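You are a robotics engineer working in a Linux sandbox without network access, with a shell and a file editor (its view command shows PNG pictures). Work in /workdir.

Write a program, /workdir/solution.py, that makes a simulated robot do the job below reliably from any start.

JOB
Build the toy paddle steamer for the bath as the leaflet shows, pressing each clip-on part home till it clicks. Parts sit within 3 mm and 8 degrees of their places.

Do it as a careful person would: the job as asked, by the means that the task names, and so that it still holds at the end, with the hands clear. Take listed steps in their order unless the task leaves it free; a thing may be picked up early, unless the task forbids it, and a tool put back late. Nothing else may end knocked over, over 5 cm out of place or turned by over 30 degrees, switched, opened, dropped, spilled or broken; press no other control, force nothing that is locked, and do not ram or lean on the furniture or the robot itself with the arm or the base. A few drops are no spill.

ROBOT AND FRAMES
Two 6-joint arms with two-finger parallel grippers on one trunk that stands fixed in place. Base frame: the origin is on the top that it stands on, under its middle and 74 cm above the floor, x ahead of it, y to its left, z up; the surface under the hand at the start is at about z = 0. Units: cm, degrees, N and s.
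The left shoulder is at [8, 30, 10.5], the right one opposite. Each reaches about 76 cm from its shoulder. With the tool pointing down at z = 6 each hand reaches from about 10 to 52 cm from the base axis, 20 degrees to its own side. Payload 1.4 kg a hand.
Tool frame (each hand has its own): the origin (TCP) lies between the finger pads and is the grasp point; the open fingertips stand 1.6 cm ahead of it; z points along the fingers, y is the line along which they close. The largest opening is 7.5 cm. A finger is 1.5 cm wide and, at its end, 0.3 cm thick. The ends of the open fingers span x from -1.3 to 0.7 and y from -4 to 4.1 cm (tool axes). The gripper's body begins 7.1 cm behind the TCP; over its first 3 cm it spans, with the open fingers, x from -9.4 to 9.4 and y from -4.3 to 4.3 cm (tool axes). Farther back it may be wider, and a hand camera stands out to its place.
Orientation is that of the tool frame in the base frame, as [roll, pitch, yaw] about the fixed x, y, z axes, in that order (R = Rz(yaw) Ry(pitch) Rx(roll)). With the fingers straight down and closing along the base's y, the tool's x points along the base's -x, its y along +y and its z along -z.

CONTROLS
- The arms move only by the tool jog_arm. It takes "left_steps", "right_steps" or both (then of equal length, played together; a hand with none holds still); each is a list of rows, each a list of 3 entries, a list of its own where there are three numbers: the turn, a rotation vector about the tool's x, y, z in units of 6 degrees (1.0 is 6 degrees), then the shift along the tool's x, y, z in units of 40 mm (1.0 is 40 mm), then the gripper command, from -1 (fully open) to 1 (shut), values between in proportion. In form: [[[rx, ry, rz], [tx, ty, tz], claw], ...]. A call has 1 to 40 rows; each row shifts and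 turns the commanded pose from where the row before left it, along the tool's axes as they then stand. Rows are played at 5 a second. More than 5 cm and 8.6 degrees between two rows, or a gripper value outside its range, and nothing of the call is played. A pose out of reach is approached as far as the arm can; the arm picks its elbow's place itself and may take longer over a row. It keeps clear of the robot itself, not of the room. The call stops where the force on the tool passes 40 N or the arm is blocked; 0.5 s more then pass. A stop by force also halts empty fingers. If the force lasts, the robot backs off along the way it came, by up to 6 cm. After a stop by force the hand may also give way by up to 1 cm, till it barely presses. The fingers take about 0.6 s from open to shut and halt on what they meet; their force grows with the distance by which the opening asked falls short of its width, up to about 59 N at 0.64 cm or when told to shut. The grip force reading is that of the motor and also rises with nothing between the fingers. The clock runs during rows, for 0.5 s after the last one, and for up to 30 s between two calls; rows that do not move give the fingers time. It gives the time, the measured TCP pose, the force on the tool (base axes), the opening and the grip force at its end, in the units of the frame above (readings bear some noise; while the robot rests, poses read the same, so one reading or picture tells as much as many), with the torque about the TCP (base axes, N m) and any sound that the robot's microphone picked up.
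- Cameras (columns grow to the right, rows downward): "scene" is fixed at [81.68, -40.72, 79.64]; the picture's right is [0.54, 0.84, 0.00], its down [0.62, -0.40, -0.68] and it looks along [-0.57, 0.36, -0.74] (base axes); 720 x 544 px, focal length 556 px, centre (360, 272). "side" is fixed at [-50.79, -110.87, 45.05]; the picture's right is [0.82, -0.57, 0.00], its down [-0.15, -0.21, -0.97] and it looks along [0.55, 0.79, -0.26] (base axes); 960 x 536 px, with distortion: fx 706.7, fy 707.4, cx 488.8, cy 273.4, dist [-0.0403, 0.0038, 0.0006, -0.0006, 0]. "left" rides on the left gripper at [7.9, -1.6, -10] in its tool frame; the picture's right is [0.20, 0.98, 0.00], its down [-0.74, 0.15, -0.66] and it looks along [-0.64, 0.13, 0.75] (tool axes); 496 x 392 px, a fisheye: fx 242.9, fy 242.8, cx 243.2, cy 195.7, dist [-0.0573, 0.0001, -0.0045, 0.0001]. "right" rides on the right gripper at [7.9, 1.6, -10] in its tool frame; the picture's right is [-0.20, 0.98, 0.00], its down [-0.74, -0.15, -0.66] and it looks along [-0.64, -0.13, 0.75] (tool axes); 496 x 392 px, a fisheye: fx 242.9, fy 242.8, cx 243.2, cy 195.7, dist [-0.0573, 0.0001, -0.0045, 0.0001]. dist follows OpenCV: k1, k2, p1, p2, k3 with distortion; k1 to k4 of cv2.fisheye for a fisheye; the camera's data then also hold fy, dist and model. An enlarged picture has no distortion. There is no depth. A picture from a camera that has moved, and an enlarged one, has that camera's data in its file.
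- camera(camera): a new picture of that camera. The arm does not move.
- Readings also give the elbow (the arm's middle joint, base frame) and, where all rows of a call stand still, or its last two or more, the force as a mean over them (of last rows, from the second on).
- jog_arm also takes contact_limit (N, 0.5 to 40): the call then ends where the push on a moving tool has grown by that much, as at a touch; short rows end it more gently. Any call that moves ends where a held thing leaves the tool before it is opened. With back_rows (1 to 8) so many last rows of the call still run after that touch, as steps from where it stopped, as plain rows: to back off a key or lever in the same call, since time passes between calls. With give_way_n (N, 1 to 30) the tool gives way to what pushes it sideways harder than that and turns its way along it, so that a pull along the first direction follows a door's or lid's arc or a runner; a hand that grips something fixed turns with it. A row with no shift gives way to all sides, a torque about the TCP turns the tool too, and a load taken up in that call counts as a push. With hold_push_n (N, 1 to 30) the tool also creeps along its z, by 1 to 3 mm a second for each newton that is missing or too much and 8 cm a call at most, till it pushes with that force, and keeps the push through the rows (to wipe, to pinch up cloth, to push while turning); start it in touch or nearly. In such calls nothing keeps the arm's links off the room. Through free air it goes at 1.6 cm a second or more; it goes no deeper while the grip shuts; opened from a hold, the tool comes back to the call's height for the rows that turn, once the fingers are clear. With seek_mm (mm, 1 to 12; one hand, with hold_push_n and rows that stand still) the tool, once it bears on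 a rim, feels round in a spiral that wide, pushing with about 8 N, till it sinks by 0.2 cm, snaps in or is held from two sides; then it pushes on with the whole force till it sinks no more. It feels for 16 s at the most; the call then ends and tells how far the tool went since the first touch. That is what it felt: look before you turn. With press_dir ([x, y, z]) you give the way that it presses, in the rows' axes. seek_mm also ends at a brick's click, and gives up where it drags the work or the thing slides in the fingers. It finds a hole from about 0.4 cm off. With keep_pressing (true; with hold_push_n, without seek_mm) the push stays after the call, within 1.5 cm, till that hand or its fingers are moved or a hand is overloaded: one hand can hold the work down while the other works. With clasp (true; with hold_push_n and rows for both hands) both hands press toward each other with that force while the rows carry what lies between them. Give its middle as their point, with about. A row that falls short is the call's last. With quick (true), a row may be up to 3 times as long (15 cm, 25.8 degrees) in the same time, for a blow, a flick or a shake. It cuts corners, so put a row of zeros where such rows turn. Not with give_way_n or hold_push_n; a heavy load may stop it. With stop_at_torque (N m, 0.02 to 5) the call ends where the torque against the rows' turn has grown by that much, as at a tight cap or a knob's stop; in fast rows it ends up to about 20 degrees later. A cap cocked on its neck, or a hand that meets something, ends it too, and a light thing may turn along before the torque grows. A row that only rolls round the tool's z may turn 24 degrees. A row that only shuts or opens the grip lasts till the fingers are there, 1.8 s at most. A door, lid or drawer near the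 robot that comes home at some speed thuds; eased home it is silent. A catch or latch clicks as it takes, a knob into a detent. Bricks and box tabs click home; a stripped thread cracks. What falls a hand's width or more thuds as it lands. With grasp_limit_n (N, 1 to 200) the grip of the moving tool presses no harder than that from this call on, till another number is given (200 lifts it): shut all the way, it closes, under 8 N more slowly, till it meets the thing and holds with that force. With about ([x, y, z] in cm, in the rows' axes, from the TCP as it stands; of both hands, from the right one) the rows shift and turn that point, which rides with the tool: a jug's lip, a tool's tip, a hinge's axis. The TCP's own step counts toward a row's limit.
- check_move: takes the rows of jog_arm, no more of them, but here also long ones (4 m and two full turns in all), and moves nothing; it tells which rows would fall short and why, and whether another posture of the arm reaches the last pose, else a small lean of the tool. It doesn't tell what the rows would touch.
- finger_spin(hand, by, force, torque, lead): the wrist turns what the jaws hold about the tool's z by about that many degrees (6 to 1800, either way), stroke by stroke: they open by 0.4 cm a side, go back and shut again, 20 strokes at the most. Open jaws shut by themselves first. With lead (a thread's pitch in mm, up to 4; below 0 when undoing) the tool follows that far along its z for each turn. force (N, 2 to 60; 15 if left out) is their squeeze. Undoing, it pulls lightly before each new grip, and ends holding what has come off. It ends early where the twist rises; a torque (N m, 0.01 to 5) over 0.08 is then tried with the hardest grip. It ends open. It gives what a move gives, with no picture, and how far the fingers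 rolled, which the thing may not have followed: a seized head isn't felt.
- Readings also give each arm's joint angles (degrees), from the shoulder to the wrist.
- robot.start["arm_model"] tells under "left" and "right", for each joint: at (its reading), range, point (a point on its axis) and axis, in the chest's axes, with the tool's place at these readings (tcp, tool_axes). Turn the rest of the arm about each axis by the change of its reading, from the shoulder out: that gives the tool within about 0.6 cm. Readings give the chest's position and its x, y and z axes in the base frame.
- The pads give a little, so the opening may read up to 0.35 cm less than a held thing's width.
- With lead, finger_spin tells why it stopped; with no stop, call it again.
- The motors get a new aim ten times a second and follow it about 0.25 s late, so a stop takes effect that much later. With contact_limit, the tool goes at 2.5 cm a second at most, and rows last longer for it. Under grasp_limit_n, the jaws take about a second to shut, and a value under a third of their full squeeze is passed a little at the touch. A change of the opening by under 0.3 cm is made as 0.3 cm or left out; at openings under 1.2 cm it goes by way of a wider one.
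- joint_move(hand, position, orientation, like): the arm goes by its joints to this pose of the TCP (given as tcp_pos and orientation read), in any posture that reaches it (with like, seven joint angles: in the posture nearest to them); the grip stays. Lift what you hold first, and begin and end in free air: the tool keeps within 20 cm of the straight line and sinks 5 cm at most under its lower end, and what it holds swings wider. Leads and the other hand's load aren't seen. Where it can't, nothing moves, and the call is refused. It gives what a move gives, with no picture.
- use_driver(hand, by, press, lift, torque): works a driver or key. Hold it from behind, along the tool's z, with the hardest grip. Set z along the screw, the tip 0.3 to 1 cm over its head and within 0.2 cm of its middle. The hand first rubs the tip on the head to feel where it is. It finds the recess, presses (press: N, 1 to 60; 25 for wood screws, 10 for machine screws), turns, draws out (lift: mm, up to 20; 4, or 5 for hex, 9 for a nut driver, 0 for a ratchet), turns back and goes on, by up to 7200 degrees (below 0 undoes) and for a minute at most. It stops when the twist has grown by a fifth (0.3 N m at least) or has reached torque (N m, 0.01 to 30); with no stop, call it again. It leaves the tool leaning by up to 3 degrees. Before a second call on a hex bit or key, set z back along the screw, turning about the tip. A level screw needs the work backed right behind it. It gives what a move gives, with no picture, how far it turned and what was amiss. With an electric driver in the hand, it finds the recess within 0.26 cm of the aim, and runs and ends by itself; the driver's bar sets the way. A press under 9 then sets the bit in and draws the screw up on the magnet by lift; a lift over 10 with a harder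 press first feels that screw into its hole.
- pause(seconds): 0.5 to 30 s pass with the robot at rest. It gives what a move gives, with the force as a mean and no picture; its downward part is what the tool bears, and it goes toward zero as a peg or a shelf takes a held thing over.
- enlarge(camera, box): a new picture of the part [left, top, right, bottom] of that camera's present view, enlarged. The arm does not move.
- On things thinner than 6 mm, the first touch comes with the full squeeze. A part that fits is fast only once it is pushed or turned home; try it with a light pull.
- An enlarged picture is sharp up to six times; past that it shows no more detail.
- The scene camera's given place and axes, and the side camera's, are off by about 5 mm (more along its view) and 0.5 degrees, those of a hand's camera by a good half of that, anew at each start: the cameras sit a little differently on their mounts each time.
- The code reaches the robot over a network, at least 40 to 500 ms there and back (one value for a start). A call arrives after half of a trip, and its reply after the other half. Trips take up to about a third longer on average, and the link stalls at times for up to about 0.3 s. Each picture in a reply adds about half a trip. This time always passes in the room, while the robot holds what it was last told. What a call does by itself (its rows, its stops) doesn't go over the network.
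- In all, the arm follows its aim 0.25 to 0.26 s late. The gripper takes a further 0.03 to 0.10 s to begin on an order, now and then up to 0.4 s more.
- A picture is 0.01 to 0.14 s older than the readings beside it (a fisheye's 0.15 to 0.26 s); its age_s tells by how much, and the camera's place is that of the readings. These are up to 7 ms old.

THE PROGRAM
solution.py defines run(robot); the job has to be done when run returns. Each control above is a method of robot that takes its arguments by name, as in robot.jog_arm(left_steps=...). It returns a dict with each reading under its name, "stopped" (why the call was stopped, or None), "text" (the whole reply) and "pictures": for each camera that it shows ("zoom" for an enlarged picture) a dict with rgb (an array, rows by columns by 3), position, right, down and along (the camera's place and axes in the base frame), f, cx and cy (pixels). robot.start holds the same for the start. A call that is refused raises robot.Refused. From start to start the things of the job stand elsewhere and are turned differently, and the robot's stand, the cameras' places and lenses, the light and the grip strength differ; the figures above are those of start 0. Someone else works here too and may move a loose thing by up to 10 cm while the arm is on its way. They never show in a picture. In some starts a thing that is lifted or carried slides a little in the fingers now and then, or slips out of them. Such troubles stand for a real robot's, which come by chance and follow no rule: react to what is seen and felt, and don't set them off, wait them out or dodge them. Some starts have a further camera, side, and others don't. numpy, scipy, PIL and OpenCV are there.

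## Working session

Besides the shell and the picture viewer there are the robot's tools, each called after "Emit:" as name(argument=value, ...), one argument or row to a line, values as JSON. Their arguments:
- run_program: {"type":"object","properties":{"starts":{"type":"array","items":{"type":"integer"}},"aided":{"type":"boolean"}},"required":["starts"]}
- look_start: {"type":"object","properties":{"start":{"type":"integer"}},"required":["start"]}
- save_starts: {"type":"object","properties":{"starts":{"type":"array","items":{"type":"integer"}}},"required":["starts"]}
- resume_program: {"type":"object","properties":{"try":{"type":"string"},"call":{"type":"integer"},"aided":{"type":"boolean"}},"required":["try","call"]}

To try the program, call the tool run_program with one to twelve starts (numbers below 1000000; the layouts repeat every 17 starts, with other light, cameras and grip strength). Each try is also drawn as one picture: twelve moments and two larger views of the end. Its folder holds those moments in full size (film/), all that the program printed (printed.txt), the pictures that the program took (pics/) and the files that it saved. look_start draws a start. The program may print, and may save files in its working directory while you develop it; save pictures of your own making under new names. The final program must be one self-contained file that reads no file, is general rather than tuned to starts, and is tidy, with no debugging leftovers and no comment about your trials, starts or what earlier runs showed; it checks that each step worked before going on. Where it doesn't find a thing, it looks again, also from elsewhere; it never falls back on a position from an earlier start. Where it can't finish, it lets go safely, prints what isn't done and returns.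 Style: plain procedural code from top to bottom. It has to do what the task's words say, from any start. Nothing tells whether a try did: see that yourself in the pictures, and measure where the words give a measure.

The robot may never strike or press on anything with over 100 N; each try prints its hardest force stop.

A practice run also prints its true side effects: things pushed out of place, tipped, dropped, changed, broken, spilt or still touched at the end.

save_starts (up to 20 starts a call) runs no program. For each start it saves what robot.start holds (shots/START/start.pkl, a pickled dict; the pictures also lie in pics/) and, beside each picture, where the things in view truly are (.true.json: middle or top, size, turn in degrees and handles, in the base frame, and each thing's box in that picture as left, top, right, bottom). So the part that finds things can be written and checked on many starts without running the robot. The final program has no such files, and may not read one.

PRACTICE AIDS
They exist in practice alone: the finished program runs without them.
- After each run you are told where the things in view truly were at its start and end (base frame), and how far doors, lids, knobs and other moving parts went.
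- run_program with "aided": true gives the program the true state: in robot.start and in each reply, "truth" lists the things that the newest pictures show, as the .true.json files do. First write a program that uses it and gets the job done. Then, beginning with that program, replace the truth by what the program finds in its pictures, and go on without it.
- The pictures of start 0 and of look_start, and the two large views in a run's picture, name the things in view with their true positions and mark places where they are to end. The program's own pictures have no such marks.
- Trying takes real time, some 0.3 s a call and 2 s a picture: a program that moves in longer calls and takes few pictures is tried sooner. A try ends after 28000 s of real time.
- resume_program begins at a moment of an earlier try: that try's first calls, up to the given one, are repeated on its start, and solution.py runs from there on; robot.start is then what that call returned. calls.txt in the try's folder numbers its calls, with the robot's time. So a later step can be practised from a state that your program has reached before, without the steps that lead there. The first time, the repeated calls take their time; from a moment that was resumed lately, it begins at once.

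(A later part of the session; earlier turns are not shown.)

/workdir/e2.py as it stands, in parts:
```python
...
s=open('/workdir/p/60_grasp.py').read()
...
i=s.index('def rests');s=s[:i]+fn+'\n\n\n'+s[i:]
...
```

```bash
cd /workdir && cut -c1-190 runs/036_start396/log.txt | grep -v "   pic" | head -230
```

```text
 654.0 #0 c1 saved w03.pkl call 0
 654.0 #0 c1 STEP 3 deck rss ['133032', '107256']
 654.0 #0 c1 plan deck take 1.42 (best 1.23) put 2.65 total 4.07 (seat best 2.64) h 0 g 39 3.93 end 0 1 [43.34 -0.24  4.86] 1.00
 654.0 #460 c1    allowed? every row is in reach
 654.0 #460 c1    hover 0.00 [1.6 1.6 1.6 1.6 1.6 1.6 1.6 1.6 1.6 1.6]
 654.0 #460 c1 travel left [-70.82   5.88  18.14  61.3   -8.5   98.  ] 1 short 0.40 
 665.5 #464 c1 locate left reach 0.42 support 0.74 n 677 [-0.17 -0.19  0.07] [ 0.01  0.02 -0.03] chi 1.6
 665.5 #465 c2 refit guard support 0.82 n 526 [0.04 0.21 0.04] [-0.   -0.15 -0.29]
 665.5 #465 c2    rested guard 0.10 0.67 free 0.82 depth -2.10%
 665.5 #465 c2    rested guard 3 0.68 free 0.82 depth -2.30%
 665.5 #466 c2 refit guard support 0.82 n 489 [ 0.46  0.47 -0.42] [-0.17 -0.17 -0.25]
 665.5 #466 c2    rested guard 0.10 0.75 free 0.82 depth -1.65%
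 665.5 #467 c2 refit basket support 0.84 n 247 [ 0.31  0.42 -0.  ] [-0.05 -0.2  -0.09]
 665.5 #467 c2    rested basket 0.10 0.84 free 0.84 depth -0.64%
 665.5 #468 c2 refit deck support 0.85 n 606 [ 0.14  0.33 -0.12] [-0.1   0.   -0.17]
 665.5 #468 c2    off [-0.04  0.19  1.65] gap 0.65 spare 2.2 True
 671.4 #470 c2 refit deck support 0.84 n 588 [ 0.13 -0.02  0.11] [ 0.03  0.01 -0.05]
 671.4 #470 c2    off [-0.02  0.04 -0.08] gap 0.61 spare 2.2 True
 674.9 #472 c2       down 0.39 [0.1  0.03 0.51] [-1.2  1.   1.5]
 676.1 #473 c2       down 0.00 [-0.02  0.04  0.02] [-0.2 -0.7  2. ]
 676.1 #473 c2 at grasp [-0.02  0.04  0.02] [-0.2 -0.7  2. ]
 679.0 #475 c2 closed gap 3.90 width 3.93 49.90 [-2.5  3.8  2. ]
 680.2 #477 c2 refit deck support 0.82 n 571 [0.06 0.02 0.03] [-0.   -0.04  0.02]
 680.2 #477 c2 grip off plan [ 0.06 -0.08 -0.04] [-0.    0.04  0.  ]
 680.2 #477 c2    suited turn 0.00 gap 0.30 free 8.6
 680.2 #477 c3    hover 0.00 [1.23 1.6  1.6  1.6  1.6  1.6  1.6  1.6  1.6  1.6 ]
 680.2 #477 c3 travel left [-39.85  43.17 -44.89  80.47  -9.5   49.12] 1 short 0.40 
 684.6 #478 c3 travel left [-39.85  43.17 -44.89  80.47  -9.5   49.12] 1 short 0.40 
 688.3 #481 c3 locate left reach 0.40 support 0.20 n 271 [ 0.29  0.18 -0.39] [-0.22  0.03  0.3 ] chi 16.0
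 688.3 #481 c3 Traceback (most recent call last):
  File "solution.py", line 3018, in run
    build(world)
    ~~~~~^^^^^^^
  File "solution.py", line 2895, in build
    done = do_step(world, step)
  File "solution.py", line 2859, in do_step
    carry(world, move)
    ~~~~~^^^^^^^^^^^^^
  File "solution.py", line 2564, in carry
    elif fits and fit_on(world, move, end):
                  ~~~~~~^^^^^^^^^^^^^^^^^^
  File "solution.py", line 2477, in fit_on
    look_at_boat(world, arm, base, end[:3, 3], 20)
    ~~~~~~~~~~~~^^^^^^^^^^^^^^^^^^^^^^^^^^^^^^^^^^
  File "solution.py", line 2084, in look_at_boat
    if loaded or not locate(world, arm, view, marks, point):
                     ~~~~~~^^^^^^^^^^^^^^^^^^^^^^^^^^^^^^^^
  File "solution.py", line 1264, in locate
    raise BoardMoved("the board is not where it was")
<run_path>.BoardMoved: the board is not where it was

 688.3 #481 c3 BOARD MOVED?
 693.4 #482 c3 travel left [-40.35  -7.28  -8.25  76.8   -1.07  -2.47] 1 short 0.40 
 695.9 #484 c6 board move support 0.79 n 336 [-0.   -0.   -0.03  7.37  1.64 -0.04]
 695.9 #484 c6 LOST lantern
 695.9 #484 c6 LOST wheelhouse
 695.9 #484 c6 LOST ring
 695.9 #484 c6 LOST roof
 701.2 #485 c6 PUT BACK deck 0.16
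 701.2 #485 c6    hover 0.50 [0.91 1.32 1.6  1.6  1.6  1.6  1.6  1.6  1.6  1.6 ]
 701.2 #485 c6 travel left [-60.01   6.55  19.96  48.62  -1.89  -1.17] 1 short 0.40 
 706.2 #488 c6 locate left reach 0.73 support 0.73 n 334 [0.06 0.38 0.69] [-0.16 -0.45  0.  ] chi 15.0
 706.2 #489 c7 refit deck support 0.82 n 566 [ 0.17 -0.12 -0.02] [-0.02  0.02  0.04]
 706.2 #489 c7    suited turn 0.00 gap 0.30 free 41.8
 711.2 #491 c7       down 0.75 [-0.05  0.    0.76] [-0.2 -1.5  5.8]
 715.1 #495 c7 refit deck support 0.84 n 593 [-0.99 -3.64  0.34] [ 0.15 -0.18 -0.38]
 715.1 #495 c7    rested deck 0.10 0.51 free 0.84 depth -3.58%
 715.1 #495 c7    rested deck 3 0.69 free 0.84 depth -1.87%
 717.7 #496 c7 STEP 19 look_over
 717.7 #496 c7 travel left [ 85. -10.   5.  82.   0.   0.] 1 short 0.39 
 723.4 #497 c7 travel right [23.91 28.67  1.49 17.4  36.37 85.51] 1 short 0.40 
 729.9 #499 c7 locate right reach 0.86 support 0.67 n 619 [0.14 0.48 0.13] [-0.08 -0.19 -0.15] chi 8.0
 729.9 #500 c8 locate right reach 0.09 support 0.33 n 520 [ 0.05  0.01 -0.14] [-0.07  0.08 -0.04] chi 29.9
 729.9 #501 c8 refit motor support 0.68 n 693 [ 2.46  8.1  -0.4 ] [0.05 0.3  0.43]
 729.9 #501 c8 IS ON? motor 0.68 free 0.68 colour 0.62 [ 2.15  7.95 -0.41] [-0.32  0.4   0.45] False False
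 729.9 #501 c9 travel right [23.58 28.87  1.55 17.64 36.9  85.28] 1 short 0.40 
 734.4 #503 c9 locate right reach 0.19 support 0.66 n 622 [-0.    0.11 -0.09] [ 0.09 -0.06 -0.01] chi 4.9
 734.4 #504 c9 locate right reach 0.08 support 0.34 n 519 [ 0.1  -0.08 -0.09] [-0.1   0.09  0.01] chi 39.2
 734.4 #505 c10 refit motor support 0.54 n 700 [ 2.05  7.12 -1.17] [ 0.38  0.63 -0.08]
 734.4 #505 c10 IS ON? motor 0.53 free 0.54 colour 0.60 [-2.17  8.03 -2.81] [-0.37  0.2   0.55] False False
 734.4 #505 c10 travel right [ 16.44  45.06 -36.84  70.05  28.57  82.83] 1 short 0.40 
 739.2 #507 c10 locate right reach 0.50 support 0.70 n 638 [ 0.08 -0.01  0.06] [ 0.1   0.   -0.17] chi 3.0
 739.2 #508 c10 locate right reach 0.09 support 0.27 n 511 [-0.07  0.12  0.17] [ 0.05  0.05 -0.17] chi 52.6
 739.2 #509 c11 refit ballast support 0.61 n 750 [-0.24 15.79 -0.74] [-0.58  0.21  1.18]
 739.2 #509 c11 IS ON? ballast 0.43 free 0.61 colour 0.87 [-5.36 -3.55 -2.43] [-0.11  0.21  0.27] False False
 739.2 #509 c11 travel right [ 16.56  45.24 -37.04  69.74  28.37  82.71] 1 short 0.40 
 743.3 #511 c11 locate right reach 0.19 support 0.71 n 632 [-0.14  0.29  0.1 ] [-0.19  0.02 -0.06] chi 20.6
 743.3 #512 c11 locate right reach 0.09 support 0.27 n 512 [-0.04  0.04  0.17] [-0.    0.04 -0.13] chi 37.5
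 743.3 #513 c12 refit ballast support 0.53 n 719 [-4.99  5.99 -1.8 ] [-0.37  0.39 -0.13]
 743.3 #513 c12 IS ON? ballast 0.45 free 0.53 colour 0.86 [-5.4  -3.65 -2.32] [-0.15  0.22  0.26] False False
 743.3 #513 c12 travel right [15.48 15.29 14.51 20.37 38.45 81.68] 1 short 0.40 
 747.7 #515 c12 locate right reach 0.47 support 0.69 n 671 [-0.14  0.53 -0.04] [-0.22 -0.1  -0.17] chi 8.9
 747.7 #516 c12 locate right reach 0.09 support 0.32 n 555 [-0.12  0.    0.18] [-0.01  0.07  0.01] chi 15.6
 747.7 #517 c13 refit shaft support 0.76 n 420 [11.68  9.57 -4.05] [ 0.06 -0.61  1.97]
 747.7 #517 c13 IS ON? shaft 0.55 free 0.76 colour 0.88 [11.59 10.83 -2.98] [ 0.22 -0.13  1.3 ] False False
 747.7 #517 c13 travel right [15.33 14.9  14.78 20.75 38.51 81.74] 1 short 0.40 
 751.6 #519 c13 locate right reach 0.19 support 0.67 n 687 [ 0.1  -0.19  0.06] [0.18 0.08 0.08] chi 18.0
 751.6 #520 c13 locate right reach 0.09 support 0.31 n 546 [-0.07 -0.01  0.13] [0.03 0.09 0.06] chi 25.3
 751.6 #521 c14 refit shaft support 0.78 n 422 [11.75  9.42 -3.97] [ 0.06 -0.62  2.07]
 751.6 #521 c14 IS ON? shaft 0.57 free 0.78 colour 0.89 [11.82 10.28 -3.15] [ 0.23 -0.16  1.44] False False
 751.6 #521 c14 saved w03b.pkl call 521
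 751.6 #521 c14 STEP 3 deck rss ['286816', '137216']
 751.6 #521 c14 FIND lantern [54.68 27.84  0.81]
 751.6 #521 c14 travel right [-85. -10.   5.  82.  -0.  -0.] 1 short 0.40 
 760.0 #522 c14 travel left [ 24.02  26.19 -11.18  59.15 -34.51 -22.57] 1 short 0.40 
 765.5 #525 c14 locate left reach 0.55 support 0.74 n 706 [ 0.1  -0.28 -0.25] [0.07 0.12 0.03] chi 4.0
 765.5 #527 c15 identify [54.68 27.84  0.81] []
 765.5 #528 c15    rested lantern 0.10 0.68 free 0.53 depth 8.63%
 765.5 #528 c15 identify [49.46 14.46  1.75] [('lantern', '0.06')]
 765.5 #529 c15 identify [53.81 13.61  1.75] []
 765.5 #529 c15 travel left [ -12.74   22.03  -12.13   65.98   25.74 -112.29] 1 short 0.40 
 772.6 #531 c16 locate left reach 0.49 support 0.74 n 831 [ 0.41 -0.76 -0.02] [0.02 0.01 0.22] chi 18.1
 772.6 #533 c16 identify [54.68 27.84  0.81] []
 772.6 #534 c16    rested lantern 0.10 0.69 free 0.86 depth -0.69%
 772.6 #534 c16    rested lantern 3 0.82 free 0.86 depth -1.23%
 772.6 #534 c16 identify [62.72 30.38  1.  ] [('lantern', '0.69')]
 772.6 #534 c16 FIND wheelhouse [ 53.46 -31.8    1.48]
 772.6 #534 c16 travel left [ 85. -10.   5.  82.   0.   0.] 1 short 0.40 
 780.4 #535 c17 travel right [-29.79   1.97  36.06  17.32  42.04  73.1 ] 1 short 0.40 
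 784.1 #537 c17 locate right reach 0.48 support 0.82 n 820 [0.16 0.62 0.3 ] [ 0.    0.2  -0.14] chi 11.9
 784.1 #539 c17 identify [ 53.46 -31.8    1.48] []
 784.1 #540 c18    rested wheelhouse 0.10 0.72 free 0.73 depth -0.48%
 784.1 #540 c18 identify [ 60.82 -30.36   1.  ] [('wheelhouse', '0.58')]
 784.1 #540 c18 lead wheelhouse 0.58 [ 59.73 -30.59   1.49]
 784.1 #540 c18 travel right [-15.98  39.46 -26.95  56.04  30.17  33.21] 1 short 0.40 
 790.3 #542 c18 locate right reach 0.45 support 0.69 n 492 [ 0.06  0.15 -0.03] [ 0.03 -0.27  0.33] chi 14.1
 790.3 #543 c18    rested wheelhouse 3 0.28 free 0.46 depth -6.46%
 790.3 #543 c18 identify [ 59.73 -30.59   1.49] [('wheelhouse', '0.30')]
 790.3 #543 c19 travel right [-85. -10.   5.  82.  -0.  -0.] 1 short 0.40 
 796.8 #544 c19 travel left [-56.37  48.27 -35.35  27.3    1.63  95.84] 1 short 0.40 
 807.2 #547 c19 locate left reach 0.51 support 0.79 n 728 [-0.28 -0.18  0.15] [ 0.2  -0.07  0.11] chi 3.8
 807.2 #549 c19 identify [ 53.46 -31.8    1.48] []
 807.2 #550 c20    rested wheelhouse 0.10 0.73 free 0.74 depth -0.48%
 807.2 #550 c20 identify [ 60.4  -30.97   1.  ] [('wheelhouse', '0.63')]
 807.2 #550 c20 FIND ring [33.72 43.2   0.39]
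 807.2 #550 c20 travel left [ 69.79   0.46  20.89  64.64 -35.49  -1.22] 1 short 0.40 
 818.6 #552 c20 locate left reach 0.46 support 0.82 n 1009 [ 0.32 -0.33 -0.12] [0.13 0.13 0.19] chi 7.3
 818.6 #554 c21    rested ring 0.10 0.78 free 0.79 depth -0.08%
 818.6 #554 c21 identify [33.72 43.2   0.39] [('ring', '0.69')]
 818.6 #554 c21 FIND roof [ 44.47 -39.36   1.44]
 818.6 #554 c21 travel left [ 85. -10.   5.  82.   0.   0.] 1 short 0.40 
 823.4 #555 c21 travel right [-51.94 -10.52  47.33  27.94  46.43  59.49] 1 short 0.40 
 826.5 #557 c21 locate right reach 0.46 support 0.84 n 838 [0.05 0.56 0.13] [-0.05  0.16  0.  ] chi 9.3
 826.5 #559 c21    rested roof 0.10 0.50 free 0.81 depth -1.51%
 826.5 #559 c21    rested roof 3 0.75 free 0.81 depth -1.24%
 826.5 #559 c21 identify [ 44.47 -39.36   1.  ] [('roof', '0.72')]
 826.5 #559 c25 plan motor take 1.85 (best 1.83) put 0.61 total 5.10 (seat best 1.53) h 0 g 2233 2.80 end 33 82 [15.1 -8.9  0. ] 1.00
 826.5 #559 c25 travel right [-85. -10.   5.  82.  -0.  -0.] 1 short 0.40 
 835.6 #561 c25    allowed? every row is in reach
 835.6 #561 c25    hover 0.00 [1.6 1.6 1.6 1.6 1.6 1.6 1.6 1.6 1.6 1.6]
 835.6 #561 c26 travel left [-18.7   44.68 -46.28  81.19 -26.18  71.87] 1 short 0.40 
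 846.0 #565 c26 locate left reach 0.43 support 0.68 n 557 [-0.45 -0.66 -0.15] [ 0.09 -0.06  0.35] chi 23.9
 846.0 #566 c26 refit motor support 0.68 n 530 [-1.03  3.55  0.83] [-0.38 -0.66  0.69]
 846.0 #566 c26    rested motor 0.10 0.39 free 0.68 depth 6.47%
 846.0 #566 c26    rested motor 3 0.59 free 0.68 depth 3.10%
 846.0 #566 c27 plan shaft take 1.41 (best 1.38) put 0.68 total 5.29 (seat best 2.04) h 0 g 154 1.70 end 3 37 [38.1   3.1   3.49] 1.00
 846.0 #567 c27    allowed? every row is in reach
 846.0 #567 c28    hover 0.00 [1.6 1.6 1.6 1.6 1.6 1.6 1.6 1.6 1.6 1.6]
 846.0 #567 c28 travel left [-32.33  39.72 -44.04  65.68   7.83 -26.61] 1 short 0.40 
 857.1 #571 c28 locate left reach 0.42 support 0.59 n 595 [ 0.09 -0.35  0.08] [ 0.15 -0.34  0.07] chi 12.6
 857.1 #572 c28 refit motor support 0.68 n 734 [ 3.47 -2.39  1.17] [-0.08  0.38  0.19]
 857.1 #572 c28    rested motor 0.10 0.45 free 0.68 depth 8.52%
 857.1 #572 c28    rested motor 3 0.54 free 0.68 depth 6.91%
 857.1 #573 c28 refit shaft support 0.81 n 413 [-0.25  0.11 -0.04] [-0.1   0.08 -0.1 ]
 857.1 #573 c28    rested shaft 0.10 0.50 free 0.81 depth 19.09%
 857.1 #573 c28    rested shaft 3 0.45 free 0.81 depth 11.63%
 857.1 #573 c28    off [0.05 0.42 1.49] gap 0.97 spare 2.2 True
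 862.4 #575 c29 refit shaft support 0.81 n 390 [ 0.12 -0.18  0.13] [ 0.23 -0.31  0.18]
 862.4 #575 c29    rested shaft 3 0.37 free 0.81 depth 14.19%
 862.4 #575 c29    off [-0.24  0.21 -0.13] gap 1.10 spare 2.2 True
 866.1 #577 c29 refit shaft support 0.81 n 400 [-0.04 -0.06 -0.04] [ 0.14 -0.15  0.01]
 866.1 #577 c29    rested shaft 3 0.41 free 0.81 depth 14.85%
 866.1 #577 c29    off [ 0.07 -0.14  0.53] gap 1.11 spare 2.2 True
 871.1 #579 c29       down 0.34 [-0.17  0.22  0.03] [ 6.8 -5.2  2.3]
 872.3 #580 c29       down 0.00 [-0.21  0.14 -0.27] [ 7.9 -5.4  1.1]
 872.3 #580 c29 at grasp [-0.21  0.14 -0.27] [ 7.9 -5.4  1.1]
 875.5 #582 c29 closed gap 1.60 width 1.70 49.60 [ 5.2 -4.7  3.4]
 876.7 #584 c29 refit shaft support 0.80 n 335 [-0.98 -0.41 -0.01] [-0.    0.04  0.06]
 876.7 #584 c29 grip off plan [ 0.83 -1.13 -0.42] [-0.33  0.05 -0.23]
 876.7 #584 c29    suited turn 0.03 gap 0.30 free 56.6
 876.7 #584 c29    hover 0.00 [1.6 1.6 1.6 1.6 1.6 1.6 1.6 1.6 1.6 1.6]
 876.7 #584 c29 travel left [-38.51   7.03  19.83  29.7   -6.09   9.04] 2 short 0.40 
 883.5 #587 c30 locate left reach 0.41 support 0.74 n 481 [ 0.07  0.26 -0.1 ] [-0.04 -0.03 -0.01] chi 2.1
 883.5 #588 c30 refit shaft support 0.82 n 339 [-0.04  0.01 -0.13] [-0.01  0.    0.01]
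 883.5 #588 c30    suited turn 0.03 gap 0.30 free 56.9
 888.5 #590 c30       down 0.78 [-0.05  0.07  0.78] [0.3 0.3 1.9]
 889.5 #591 c30       down 0.53 [0.03 0.06 0.55] [-0.4  0.3  2.1]
 890.6 #592 c30       down 0.28 [-0.06  0.05  0.23] [0.5 0.6 2.1]
 891.6 #593 c30       down 0.03 [ 0.02 -0.03 -0.  ] [0.  0.6 1.9]
 892.7 #594 c30       down -0.22 [-0.01 -0.05 -0.19] [-0.3 -0.4  6.5]
 897.0 #598 c30 refit shaft support 0.81 n 413 [-4.34  3.63 -0.12] [ 0.46 -0.05  0.18]
 897.0 #598 c30    rested shaft 0.10 0.39 free 0.81 depth 1.02%
 897.0 #598 c30    rested shaft 3 0.78 free 0.81 depth -0.90%
 897.0 #598 c30 plan deck take 1.55 (best 1.30) put 4.56 total 6.11 (seat best 3.16) h 1 g 111 3.93 end 0 1 [50.71  1.4   4.86] 1.00
 897.0 #598 c30 travel left [ 85. -10.   5.  82.   0.   0.] 1 short 0.40 
 903.8 #600 c30    allowed? every row is in reach
 903.8 #600 c30    hover 0.00 [1.6 1.6 1.6 1.6 1.6 1.6 1.6 1.6 1.6 1.6]
 903.8 #600 c30 travel right [ 59.33   9.24  17.77  38.81  27.54 -57.26] 2 short 0.40 
 915.5 #604 c31 locate right reach 0.46 support 0.65 n 420 [-0.32  0.1  -0.17] [-0.02  0.06 -0.02] chi 3.4
 915.5 #605 c31 refit basket support 0.83 n 439 [0.14 0.35 0.  ] [-0.01  0.14  0.14]
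 915.5 #605 c31    rested basket 0.10 0.80 free 0.83 depth 1.06%
 915.5 #606 c31 refit deck support 0.77 n 649 [0.98 0.41 0.28] [-0.22 -0.28  0.02]
 915.5 #606 c31    rested deck 0.10 0.53 free 0.77 depth -2.21%
 915.5 #606 c31    rested deck 3 0.77 free 0.77 depth 0.19%
 915.5 #606 c31    off [0.15 0.1  1.64] gap 1.00 spare 2.2 True
 920.2 #608 c31 refit deck support 0.77 n 631 [ 0.21  0.06 -0.14] [-0.01  0.01 -0.02]
 920.2 #608 c31    rested deck 0.10 0.42 free 0.77 depth -4.02%
 920.2 #608 c31    rested deck 3 0.77 free 0.77 depth 0.04%
 920.2 #608 c31    off [ 0.04 -0.05 -0.01] gap 0.97 spare 2.2 True
 923.8 #610 c31       down 0.36 [ 0.13 -0.05  0.45] [ 0.  -0.5  1.8]
 925.0 #611 c31       down 0.00 [ 0.14 -0.09  0.07] [-0.1  0.2  2.1]
 925.0 #611 c31 at grasp [ 0.14 -0.09  0.07] [-0.1  0.2  2.1]
 927.9 #613 c31 closed gap 3.94 width 3.93 51.50 [-3.7 -3.9  1.9]
 929.1 #615 c31 refit deck support 0.76 n 613 [-0.67 -0.03 -0.55] [ 0.   -0.09 -0.02]
 929.1 #615 c31 grip off plan [0.02 0.87 0.61] [-0.02  0.04  0.13]
 929.1 #615 c31    suited turn 0.02 gap 0.30 free 13.5
 929.1 #615 c31    hover 1.00 [0.62 1.12 1.6  1.6  1.6  1.6  1.6  1.6  1.6  1.6 ]
 929.1 #615 c32 travel right [ 32.48  52.58 -60.28  69.47  29.32 -50.13] 2 short 0.40 
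 936.4 #618 c32 locate right reach 0.44 support 0.72 n 190 [0.24 0.34 0.21] [ 0.28 -0.    0.28] chi 16.7
 936.4 #618 c32    settled hull 0.18 n 33 [-0.03  0.11  0.2 ] [0.06 0.02 0.  ]
 936.4 #619 c32 refit deck support 0.75 n 614 [0.34 0.34 0.19] [-0.02 -0.03  0.04]
 936.4 #619 c32    suited turn 0.02 gap 0.30 free 10.1
 940.6 #621 c32 locate right reach 0.35 support 0.70 n 196 [ 0.15 -0.    0.17] [-0.   -0.   -0.01] chi 1.5
 940.6 #621 c32    settled hull 0.53 n 68 [ 0.7  -1.54  0.71] [ 0.04  0.06 -0.  ]
 940.6 #621 c32    align [-0.6   1.62 -0.75] [0.27 0.14 0.31] [7.9 5.7 2.3] [-0.01  0.27 -0.77 -0.14  0.64 -0.52]
 943.9 #623 c32 locate right reach 0.39 support 0.70 n 193 [-0.08  0.32  0.28] [-0.01 -0.05 -0.06] chi 5.1
 943.9 #623 c32    settled hull 0.29 n 66 [ 0.12 -0.24  0.59] [-0.05 -0.01 -0.01]
 943.9 #623 c32    align [ 1.13 -1.52  0.6 ] [-0.11  0.17  0.29] [7.6 4.5 2.7] [-0.07  0.28 -0.64 -0.25  0.52 -0.68]
 947.2 #625 c32 locate right reach 0.36 support 0.70 n 197 [0.13 0.17 0.31] [-0.03  0.04 -0.01] chi 4.1
 947.2 #625 c32    settled hull 0.36 n 68 [ 0.29 -0.68  0.57] [-0.01  0.01 -0.01]
```

View /workdir/runs/036_start396/film.png

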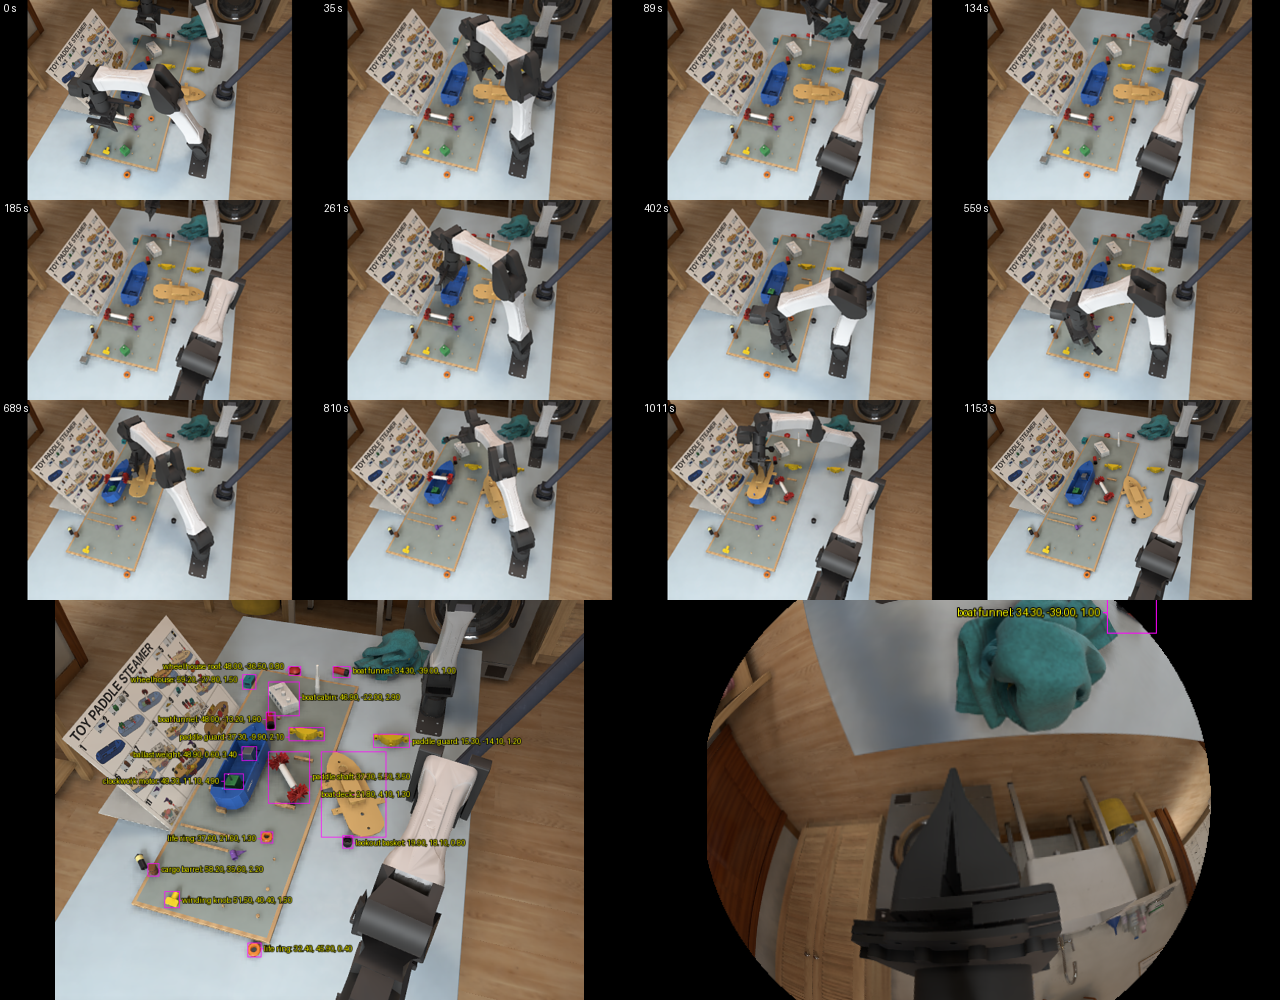

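```bash
cd /workdir && ls runs/036_start396/d | head -40; ls runs/036_start396; cut -c1-190 runs/036_start396/log.txt | grep -n "pic" | head -30; grep -n "truly, at the end" -r runs/035_start396/*.txt | head -2
```

```text
001_locate.jpg
002_refit_guard.jpg
003_refit_guard.jpg
004_refit_basket.jpg
005_refit_deck.jpg
006_refit_deck.jpg
007_refit_deck.jpg
008_locate.jpg
009_board.jpg
010_locate.jpg
011_refit_deck.jpg
012_refit_deck.jpg
013_locate.jpg
014_locate.jpg
015_refit_motor.jpg
016_locate.jpg
017_locate.jpg
018_refit_motor.jpg
019_locate.jpg
020_locate.jpg
021_refit_ballast.jpg
022_locate.jpg
023_locate.jpg
024_refit_ballast.jpg
025_locate.jpg
026_locate.jpg
027_refit_shaft.jpg
028_locate.jpg
029_locate.jpg
030_refit_shaft.jpg
031_locate.jpg
032_locate.jpg
033_lantern_0.69.jpg
034_locate.jpg
035_wheelhouse_0.58.jpg
036_locate.jpg
037_locate.jpg
038_wheelhouse_0.63.jpg
039_locate.jpg
040_ring_0.69.jpg
calls.txt
d
end_left.jpg
end_right.jpg
film
film.png
k
log.txt
pics
printed.txt
solution.py
w03.pkl
w03b.pkl
w19.pkl
8: 665.5 #464 c1    pic 1 locate
10: 665.5 #465 c2    pic 2 refit_guard
14: 665.5 #466 c2    pic 3 refit_guard
17: 665.5 #467 c2    pic 4 refit_basket
20: 665.5 #468 c2    pic 5 refit_deck
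23: 671.4 #470 c2    pic 6 refit_deck
30: 680.2 #477 c2    pic 7 refit_deck
37: 688.3 #481 c3    pic 8 locate
63: 695.9 #484 c6    pic 9 board
72: 706.2 #488 c6    pic 10 locate
74: 706.2 #489 c7    pic 11 refit_deck
78: 715.1 #495 c7    pic 12 refit_deck
85: 729.9 #499 c7    pic 13 locate
87: 729.9 #500 c8    pic 14 locate
89: 729.9 #501 c8    pic 15 refit_motor
93: 734.4 #503 c9    pic 16 locate
95: 734.4 #504 c9    pic 17 locate
97: 734.4 #505 c10    pic 18 refit_motor
101: 739.2 #507 c10    pic 19 locate
103: 739.2 #508 c10    pic 20 locate
105: 739.2 #509 c11    pic 21 refit_ballast
109: 743.3 #511 c11    pic 22 locate
111: 743.3 #512 c11    pic 23 locate
113: 743.3 #513 c12    pic 24 refit_ballast
117: 747.7 #515 c12    pic 25 locate
119: 747.7 #516 c12    pic 26 locate
121: 747.7 #517 c13    pic 27 refit_shaft
125: 751.6 #519 c13    pic 28 locate
127: 751.6 #520 c13    pic 29 locate
129: 751.6 #521 c14    pic 30 refit_shaft
```

```bash
cd /workdir && python - <<'E'
import cv2, numpy as np, glob
d='runs/036_start396/'
fs=[d+'d/009_board.jpg',d+'d/013_locate.jpg',d+'d/028_locate.jpg',d+'end_left.jpg']
ims=[cv2.imread(f) for f in fs]
ims=[cv2.resize(i,(760,int(760*i.shape[0]/i.shape[1]))) for i in ims]
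h=max(i.shape[0] for i in ims)
ims=[np.pad(i,((0,h-i.shape[0]),(0,0),(0,0))) for i in ims]
cv2.imwrite('v/s.jpg',np.vstack([np.hstack(ims[:2]),np.hstack(ims[2:])]))
E
```

```text
(no output)
```

View /workdir/v/s.jpg

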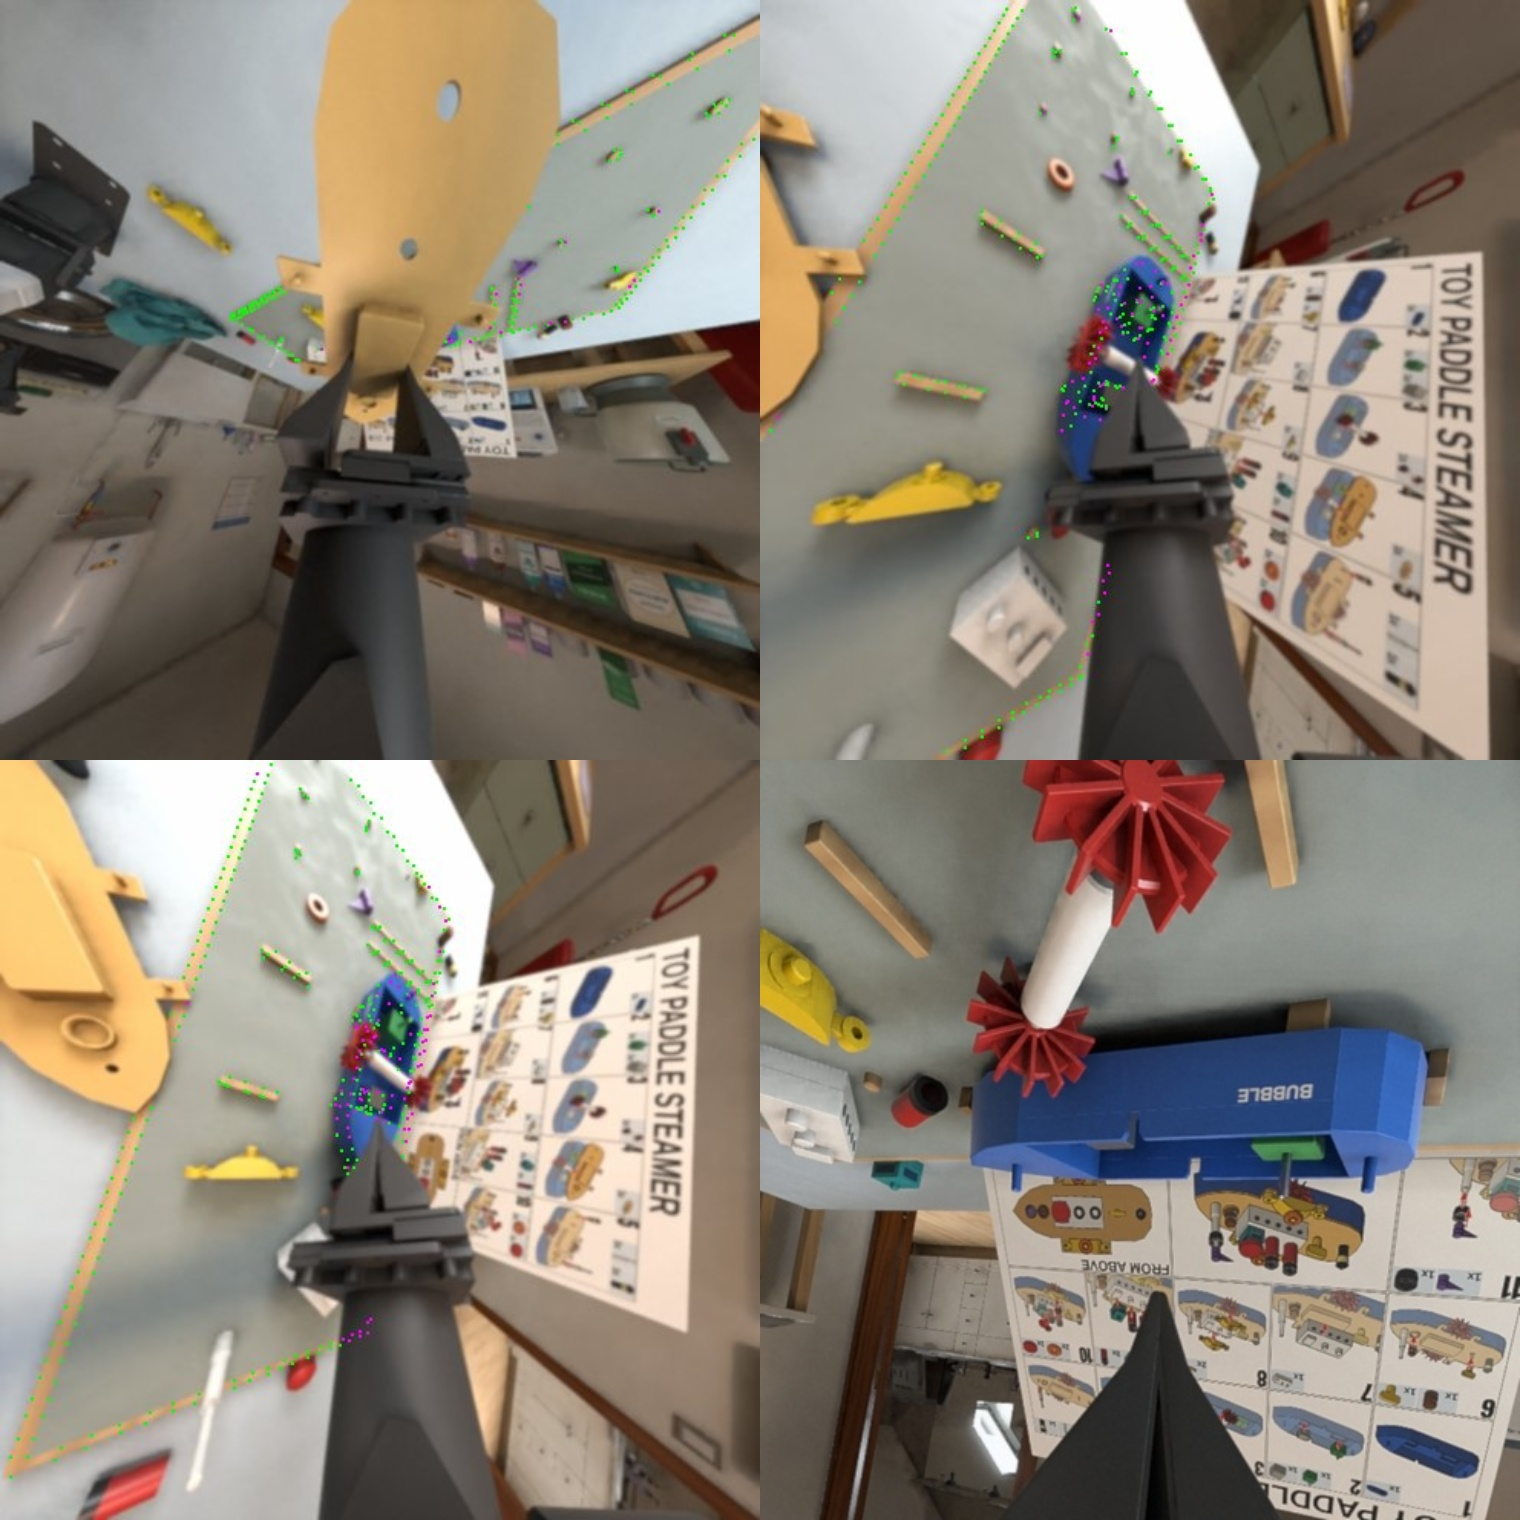

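```bash
cd /workdir && ls runs/036_start396/film; python - <<'E'
import cv2, numpy as np, glob
fs=sorted(glob.glob('runs/036_start396/film/*'))
a=cv2.imread(fs[2]); b=cv2.imread(fs[11])
print(a.shape,b.shape, fs[2], fs[11])
cv2.imwrite('v/s.jpg',np.hstack([a,b]))
E
grep -n "leaflet\|LEAFLET_FOOT" p/*.py; cut -c1-190 runs/036_start396/log.txt | grep -v "   pic" | tail -n +231 | grep -v "locate\|rested\|settled\|hover\|travel\|suited" | head -90
```

```text
00_0s.png
01_35s.png
02_89s.png
03_134s.png
04_185s.png
05_261s.png
06_402s.png
07_559s.png
08_689s.png
09_810s.png
10_1011s.png
11_1153s.png
(400, 640, 3) (400, 640, 3) runs/036_start396/film/02_89s.png runs/036_start396/film/11_1153s.png
p/20_shapes.py:138:MAST_PEG, LEAFLET_FOOT = (33, -10, 0), (-0.5, 11.1, 0)
p/25_parts.py:13:# The leaflet's steps in their order: the part, what takes it, its seat in the boat's frame,
p/45_room.py:52:    """The height map of the table with the board, the leaflet's stand and the robot's own feet."""
p/45_room.py:53:    stand, xy = world["leaflet"], CORNER + CELL * (np.moveaxis(np.indices(CELLS), 0, -1) + 0.5)
p/45_room.py:57:    leaflet = (np.abs(x) < 22) & (y > 0)
p/45_room.py:58:    heights[leaflet] = np.minimum(0.18 + 1.75 * y[leaflet], 28)
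p/50_look.py:163:        world["leaflet"] = world["boat"] @ shift(*LEAFLET_FOOT)
p/78_moved.py:46:    pushed = apply(inv(world["leaflet"]) @ after, far_edge)[:, 1].min()
p/78_moved.py:47:    world.update(boat=after, leaflet=world["leaflet"] @ shift(0, max(pushed, 0), 0), leads=[])
p/80_job.py:146:    """The leaflet's steps whose seats are still empty."""
p/80_job.py:153:    """Does the steps that are due in the leaflet's order, and stops at one that fails."""
p/85_dev.py:49:    world["robot"] = robot; robot.n = world.get("call", 0); world.setdefault("snap", 0); world.setdefault("alarms_left", 4); world.setdefault("leaflet", world["boat"] @ shift(*LEAFLET_FOOT)); world.setdefault("surveyed", True); world["ground"] = fixed_heights(world)
 947.2 #625 c32    align [ 0.76 -0.29  0.14] [0.17 0.19 0.26] [7.  4.9 5.8] [-0.07  0.28 -0.64 -0.25  0.52 -0.68]
 950.5 #627 c32    align [ 0.85 -0.55  0.13] [0.23 0.17 0.47] [-7.1 -4.  -2.1] [ 0.01  0.34 -0.35 -0.05  0.24 -0.65]
 953.8 #629 c33    align [ 0.86 -0.08  0.34] [0.03 0.32 0.25] [6.3 2.9 6.1] [ 0.01  0.34 -0.35 -0.05  0.24 -0.65]
 957.1 #631 c33    align [0.86 0.13 0.51] [-0.15  0.37  0.26] [5.5 2.3 6.2] [ 0.01  0.34 -0.35 -0.05  0.24 -0.65]
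 960.4 #633 c33    align [0.76 0.11 0.36] [-0.16  0.35  0.27] [6.9 3.  5.4] [ 0.01  0.34 -0.35 -0.05  0.24 -0.65]
 962.4 #634 c33       down 2.23 [-0.14  0.32  2.53] [4.4 2.8 4.8]
 963.6 #635 c33       down 1.93 [-0.05  0.24  2.44] [0.8 0.  5.4]
 963.6 #636 c33 refit deck support 0.76 n 613 [ 0.05 -0.07  0.16] [-0.   -0.03  0.01]
 963.6 #637 c33    boat support 0.70 [-0.38  0.42  0.19] [ 0.13 -0.03 -0.16]
 963.6 #637 c33    touch [ 1.21 -0.43  0.29] [-0.19  0.3   2.62] entry 1.92 aim [0. 0. 0.] [0.8 0.  5.4]
 963.6 #637 c33 MISS deck 1 bias [0. 0. 0.]
 966.1 #639 c33 refit deck support 0.75 n 612 [ 0.1  -0.28  0.1 ] [-0.02 -0.03  0.02]
 969.7 #641 c33    align [ 0.7  -0.02  0.01] [-0.16  0.3   0.36] [5.2 2.7 4.6] [-0.06  0.    0.3  -0.3  -0.13 -0.64]
 973.0 #643 c34    align [ 0.95 -0.14  0.14] [0.09 0.25 0.29] [5.6 3.5 5.6] [-0.06  0.    0.3  -0.3  -0.13 -0.64]
 976.4 #645 c34    align [0.94 0.08 0.42] [-0.09  0.31  0.29] [6.3 3.3 5.7] [-0.06  0.    0.3  -0.3  -0.13 -0.64]
 979.7 #647 c34    align [ 1.02 -0.26  0.24] [-0.02  0.27  0.29] [5.5 3.1 5.4] [-0.06  0.    0.3  -0.3  -0.13 -0.64]
 983.1 #649 c34    align [0.95 0.19 0.48] [-0.23  0.29  0.33] [5.7 3.  6.6] [-0.06  0.    0.3  -0.3  -0.13 -0.64]
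 986.5 #651 c34    align [ 0.48 -0.59  0.09] [0.18 0.17 0.32] [-5.5 -4.  -1.7] [-0.1  -0.07  0.76 -0.26 -0.18 -0.65]
 989.8 #653 c34    align [-0.16 -0.2  -0.28] [-0.05 -0.04 -0.35] [ 4.   3.4 -0.2] [-0.13  0.35 -0.45  0.54 -0.06 -0.64]
 992.0 #654 c34       down 1.63 [-0.09 -0.01  1.65] [7.9 3.6 4.1]
 992.0 #655 c35 refit deck support 0.78 n 604 [ 0.22 -0.13  0.04] [ 0.01 -0.03 -0.  ]
 992.0 #656 c35    boat support 0.68 [-0.11  0.82  0.02] [ 0.25 -0.07 -0.11]
 992.0 #656 c35    touch [ 0.28 -0.71 -0.14] [-0.33  0.06  1.75] entry 1.92 aim [0. 0. 0.] [7.9 3.6 4.1]
 992.0 #657 c35 ODD jog_arm 657 ["right hand out of reach, approached as far as the arm can: row 3 (row 3: the arm can't take that pose from this posture; short by 0.0 cm and 0.0 degrees)", 
1011.0 #657 c35    SEEK 4 [-0.76  0.25 -0.6 ] [-5.6 -4.1 10.5] tool z [-0.06  0.59 -0.81]
1011.0 #658 c35 refit deck support 0.75 n 606 [-1.16 -0.18  0.4 ] [-0.01 -0.04  0.03]
1011.0 #659 c35    boat support 0.69 [-0.57  0.21  0.63] [-0.05  0.2  -0.28]
1011.0 #659 c35    sought [0.48 2.9  4.18] [-0.97  0.05  1.36] [-5.6 -4.1 10.5]
1011.0 #659 c35 MISS deck 2 bias [0. 0. 0.]
1014.0 #661 c35 refit deck support 0.77 n 613 [-0.01  0.03 -0.03] [ 0.   -0.04  0.  ]
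1017.6 #663 c35    align [-1.21 -0.07  0.6 ] [-0.16 -0.   -0.38] [2.  3.7 9.8] [-0.13  0.35 -0.45  0.54 -0.06 -0.64]
1021.0 #665 c36    align [-0.13  1.01  0.49] [-0.17  0.08 -0.68] [5.6 2.6 6.8] [-0.13  0.35 -0.45  0.54 -0.06 -0.64]
1024.4 #667 c36    align [-0.93 -0.65  0.32] [ 0.24 -0.04 -0.19] [ 0.7  2.6 10.1] [-0.13  0.35 -0.45  0.54 -0.06 -0.64]
1027.8 #669 c36    align [-0.64 -0.91  0.42] [ 0.25  0.02 -0.2 ] [ 2.7  3.2 12.1] [-0.13  0.35 -0.45  0.54 -0.06 -0.64]
1031.3 #671 c36    align [-0.53 -0.91  0.43] [ 0.24  0.04 -0.21] [ 2.2  2.7 12.9] [-0.13  0.35 -0.45  0.54 -0.06 -0.64]
1034.8 #673 c37    align [-0.43 -0.86  0.41] [ 0.23  0.05 -0.19] [-5.9 -2.3  5.3] [-0.13  0.35 -0.45  0.54 -0.06 -0.64]
1038.2 #675 c37    align [-0.38 -0.86  0.4 ] [ 0.24  0.04 -0.19] [ 3.5  3.5 12.5] [-0.13  0.35 -0.45  0.54 -0.06 -0.64]
1040.4 #676 c37       down 1.79 [0.21 0.07 1.9 ] [ 1.8  0.8 15.8]
1040.4 #677 c37 refit deck support 0.79 n 605 [-2.3  -0.12  0.03] [-0.   -0.04 -0.01]
1040.4 #678 c37    boat support 0.67 [-0.46  0.46  0.26] [-0.01  0.03 -0.25]
1040.4 #678 c37    touch [-2.16 -1.49  0.34] [ 0.24 -0.01  2.13] entry 1.92 aim [0. 0. 0.] [ 1.8  0.8 15.8]
1040.4 #679 c37 ODD jog_arm 679 ['the right tool went since the first touch: [-0.43, 0.13, -0.32]']
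1059.0 #679 c37    SEEK 5 [-0.72  0.45 -0.36] [-4.5 -6.   3.4] tool z [ 0.04  0.63 -0.78]
1059.0 #680 c37 refit deck support 0.76 n 604 [0.11 0.21 0.02] [-0.01 -0.04  0.02]
1059.0 #681 c37    boat support 0.61 [-0.3   0.32  1.13] [-0.08  0.21  0.07]
1059.0 #681 c38    sought [ 0.86 -2.14 -0.06] [-0.38  0.38  1.5 ] [-4.5 -6.   3.4]
1059.0 #681 c38 MISS deck 3 bias [0. 0. 0.]
1061.5 #683 c38 refit deck support 0.77 n 609 [-0.01 -0.03 -0.  ] [-0.01 -0.04  0.01]
1064.9 #685 c38    align [ 0.9   2.02 -0.07] [-0.72  0.46 -0.05] [2.4 1.1 6.3] [-0.13  0.35 -0.45  0.54 -0.06 -0.64]
1068.4 #687 c38    align [1.   2.18 0.34] [-0.88  0.41 -0.03] [5.7 1.  8.7] [-0.13  0.35 -0.45  0.54 -0.06 -0.64]
1071.8 #689 c38    align [0.95 2.48 0.36] [-0.97  0.34 -0.03] [ 3.5  2.1 10.3] [-0.13  0.35 -0.45  0.54 -0.06 -0.64]
1075.2 #691 c39    align [0.81 2.19 0.4 ] [-1.03  0.37 -0.04] [4.5 0.3 9.5] [-0.13  0.35 -0.45  0.54 -0.06 -0.64]
1078.7 #693 c39    align [0.87 2.22 0.44] [-1.    0.39 -0.05] [ 4.   0.8 10.1] [-0.13  0.35 -0.45  0.54 -0.06 -0.64]
1082.1 #695 c39    align [0.75 2.51 0.36] [-0.91  0.3  -0.03] [4.9 1.3 8.9] [-0.13  0.35 -0.45  0.54 -0.06 -0.64]
1085.5 #697 c39    align [0.73 2.3  0.42] [-0.93  0.34 -0.04] [4.7 1.8 9.3] [-0.13  0.35 -0.45  0.54 -0.06 -0.64]
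1085.5 #697 c39 PUT BACK deck 0.18
1093.8 #702 c40 refit deck support 0.75 n 611 [ 0.15 -0.25 -0.09] [ 0.04 -0.03 -0.03]
1099.0 #704 c40       down 0.80 [0.13 0.   0.87] [-1.1  0.2  0.8]
1100.0 #705 c40       down 0.55 [0.1  0.   0.58] [-0.6 -1.3  1.3]
1101.1 #706 c40       down 0.30 [ 0.05 -0.08  0.34] [-0.8 -0.3  1.7]
1102.1 #707 c40       down 0.05 [ 0.05 -0.09  0.11] [-1.2 -0.6  1.4]
1103.2 #708 c40       down -0.20 [-0.02  0.03 -0.09] [-1.1 -1.6  5. ]
1107.2 #712 c40 refit deck support 0.70 n 637 [ 0.69 -0.2   1.32] [-0.39  0.08  0.17]
1107.2 #712 c40 STEP 19 look_over
1115.8 #717 c41 refit ballast support 0.72 n 695 [ 0.74 11.23  1.31] [-0.7   0.48  0.72]
1115.8 #717 c41 IS ON? ballast 0.40 free 0.72 colour 0.86 [-5.61 -8.77 -0.85] [-0.1   0.41  0.08] False False
1119.6 #721 c42 refit ballast support 0.65 n 750 [-1.42 13.84  1.48] [-0.74  0.41  0.88]
1119.6 #721 c42 IS ON? ballast 0.37 free 0.65 colour 0.88 [-5.4  -6.04 -0.98] [-0.21  0.39  0.18] False False
1119.6 #721 c42 RESULT deck False fast None 0
1119.6 #721 c42 STEP 19 look_over
1119.6 #721 c42 saved w19.pkl call 721
```

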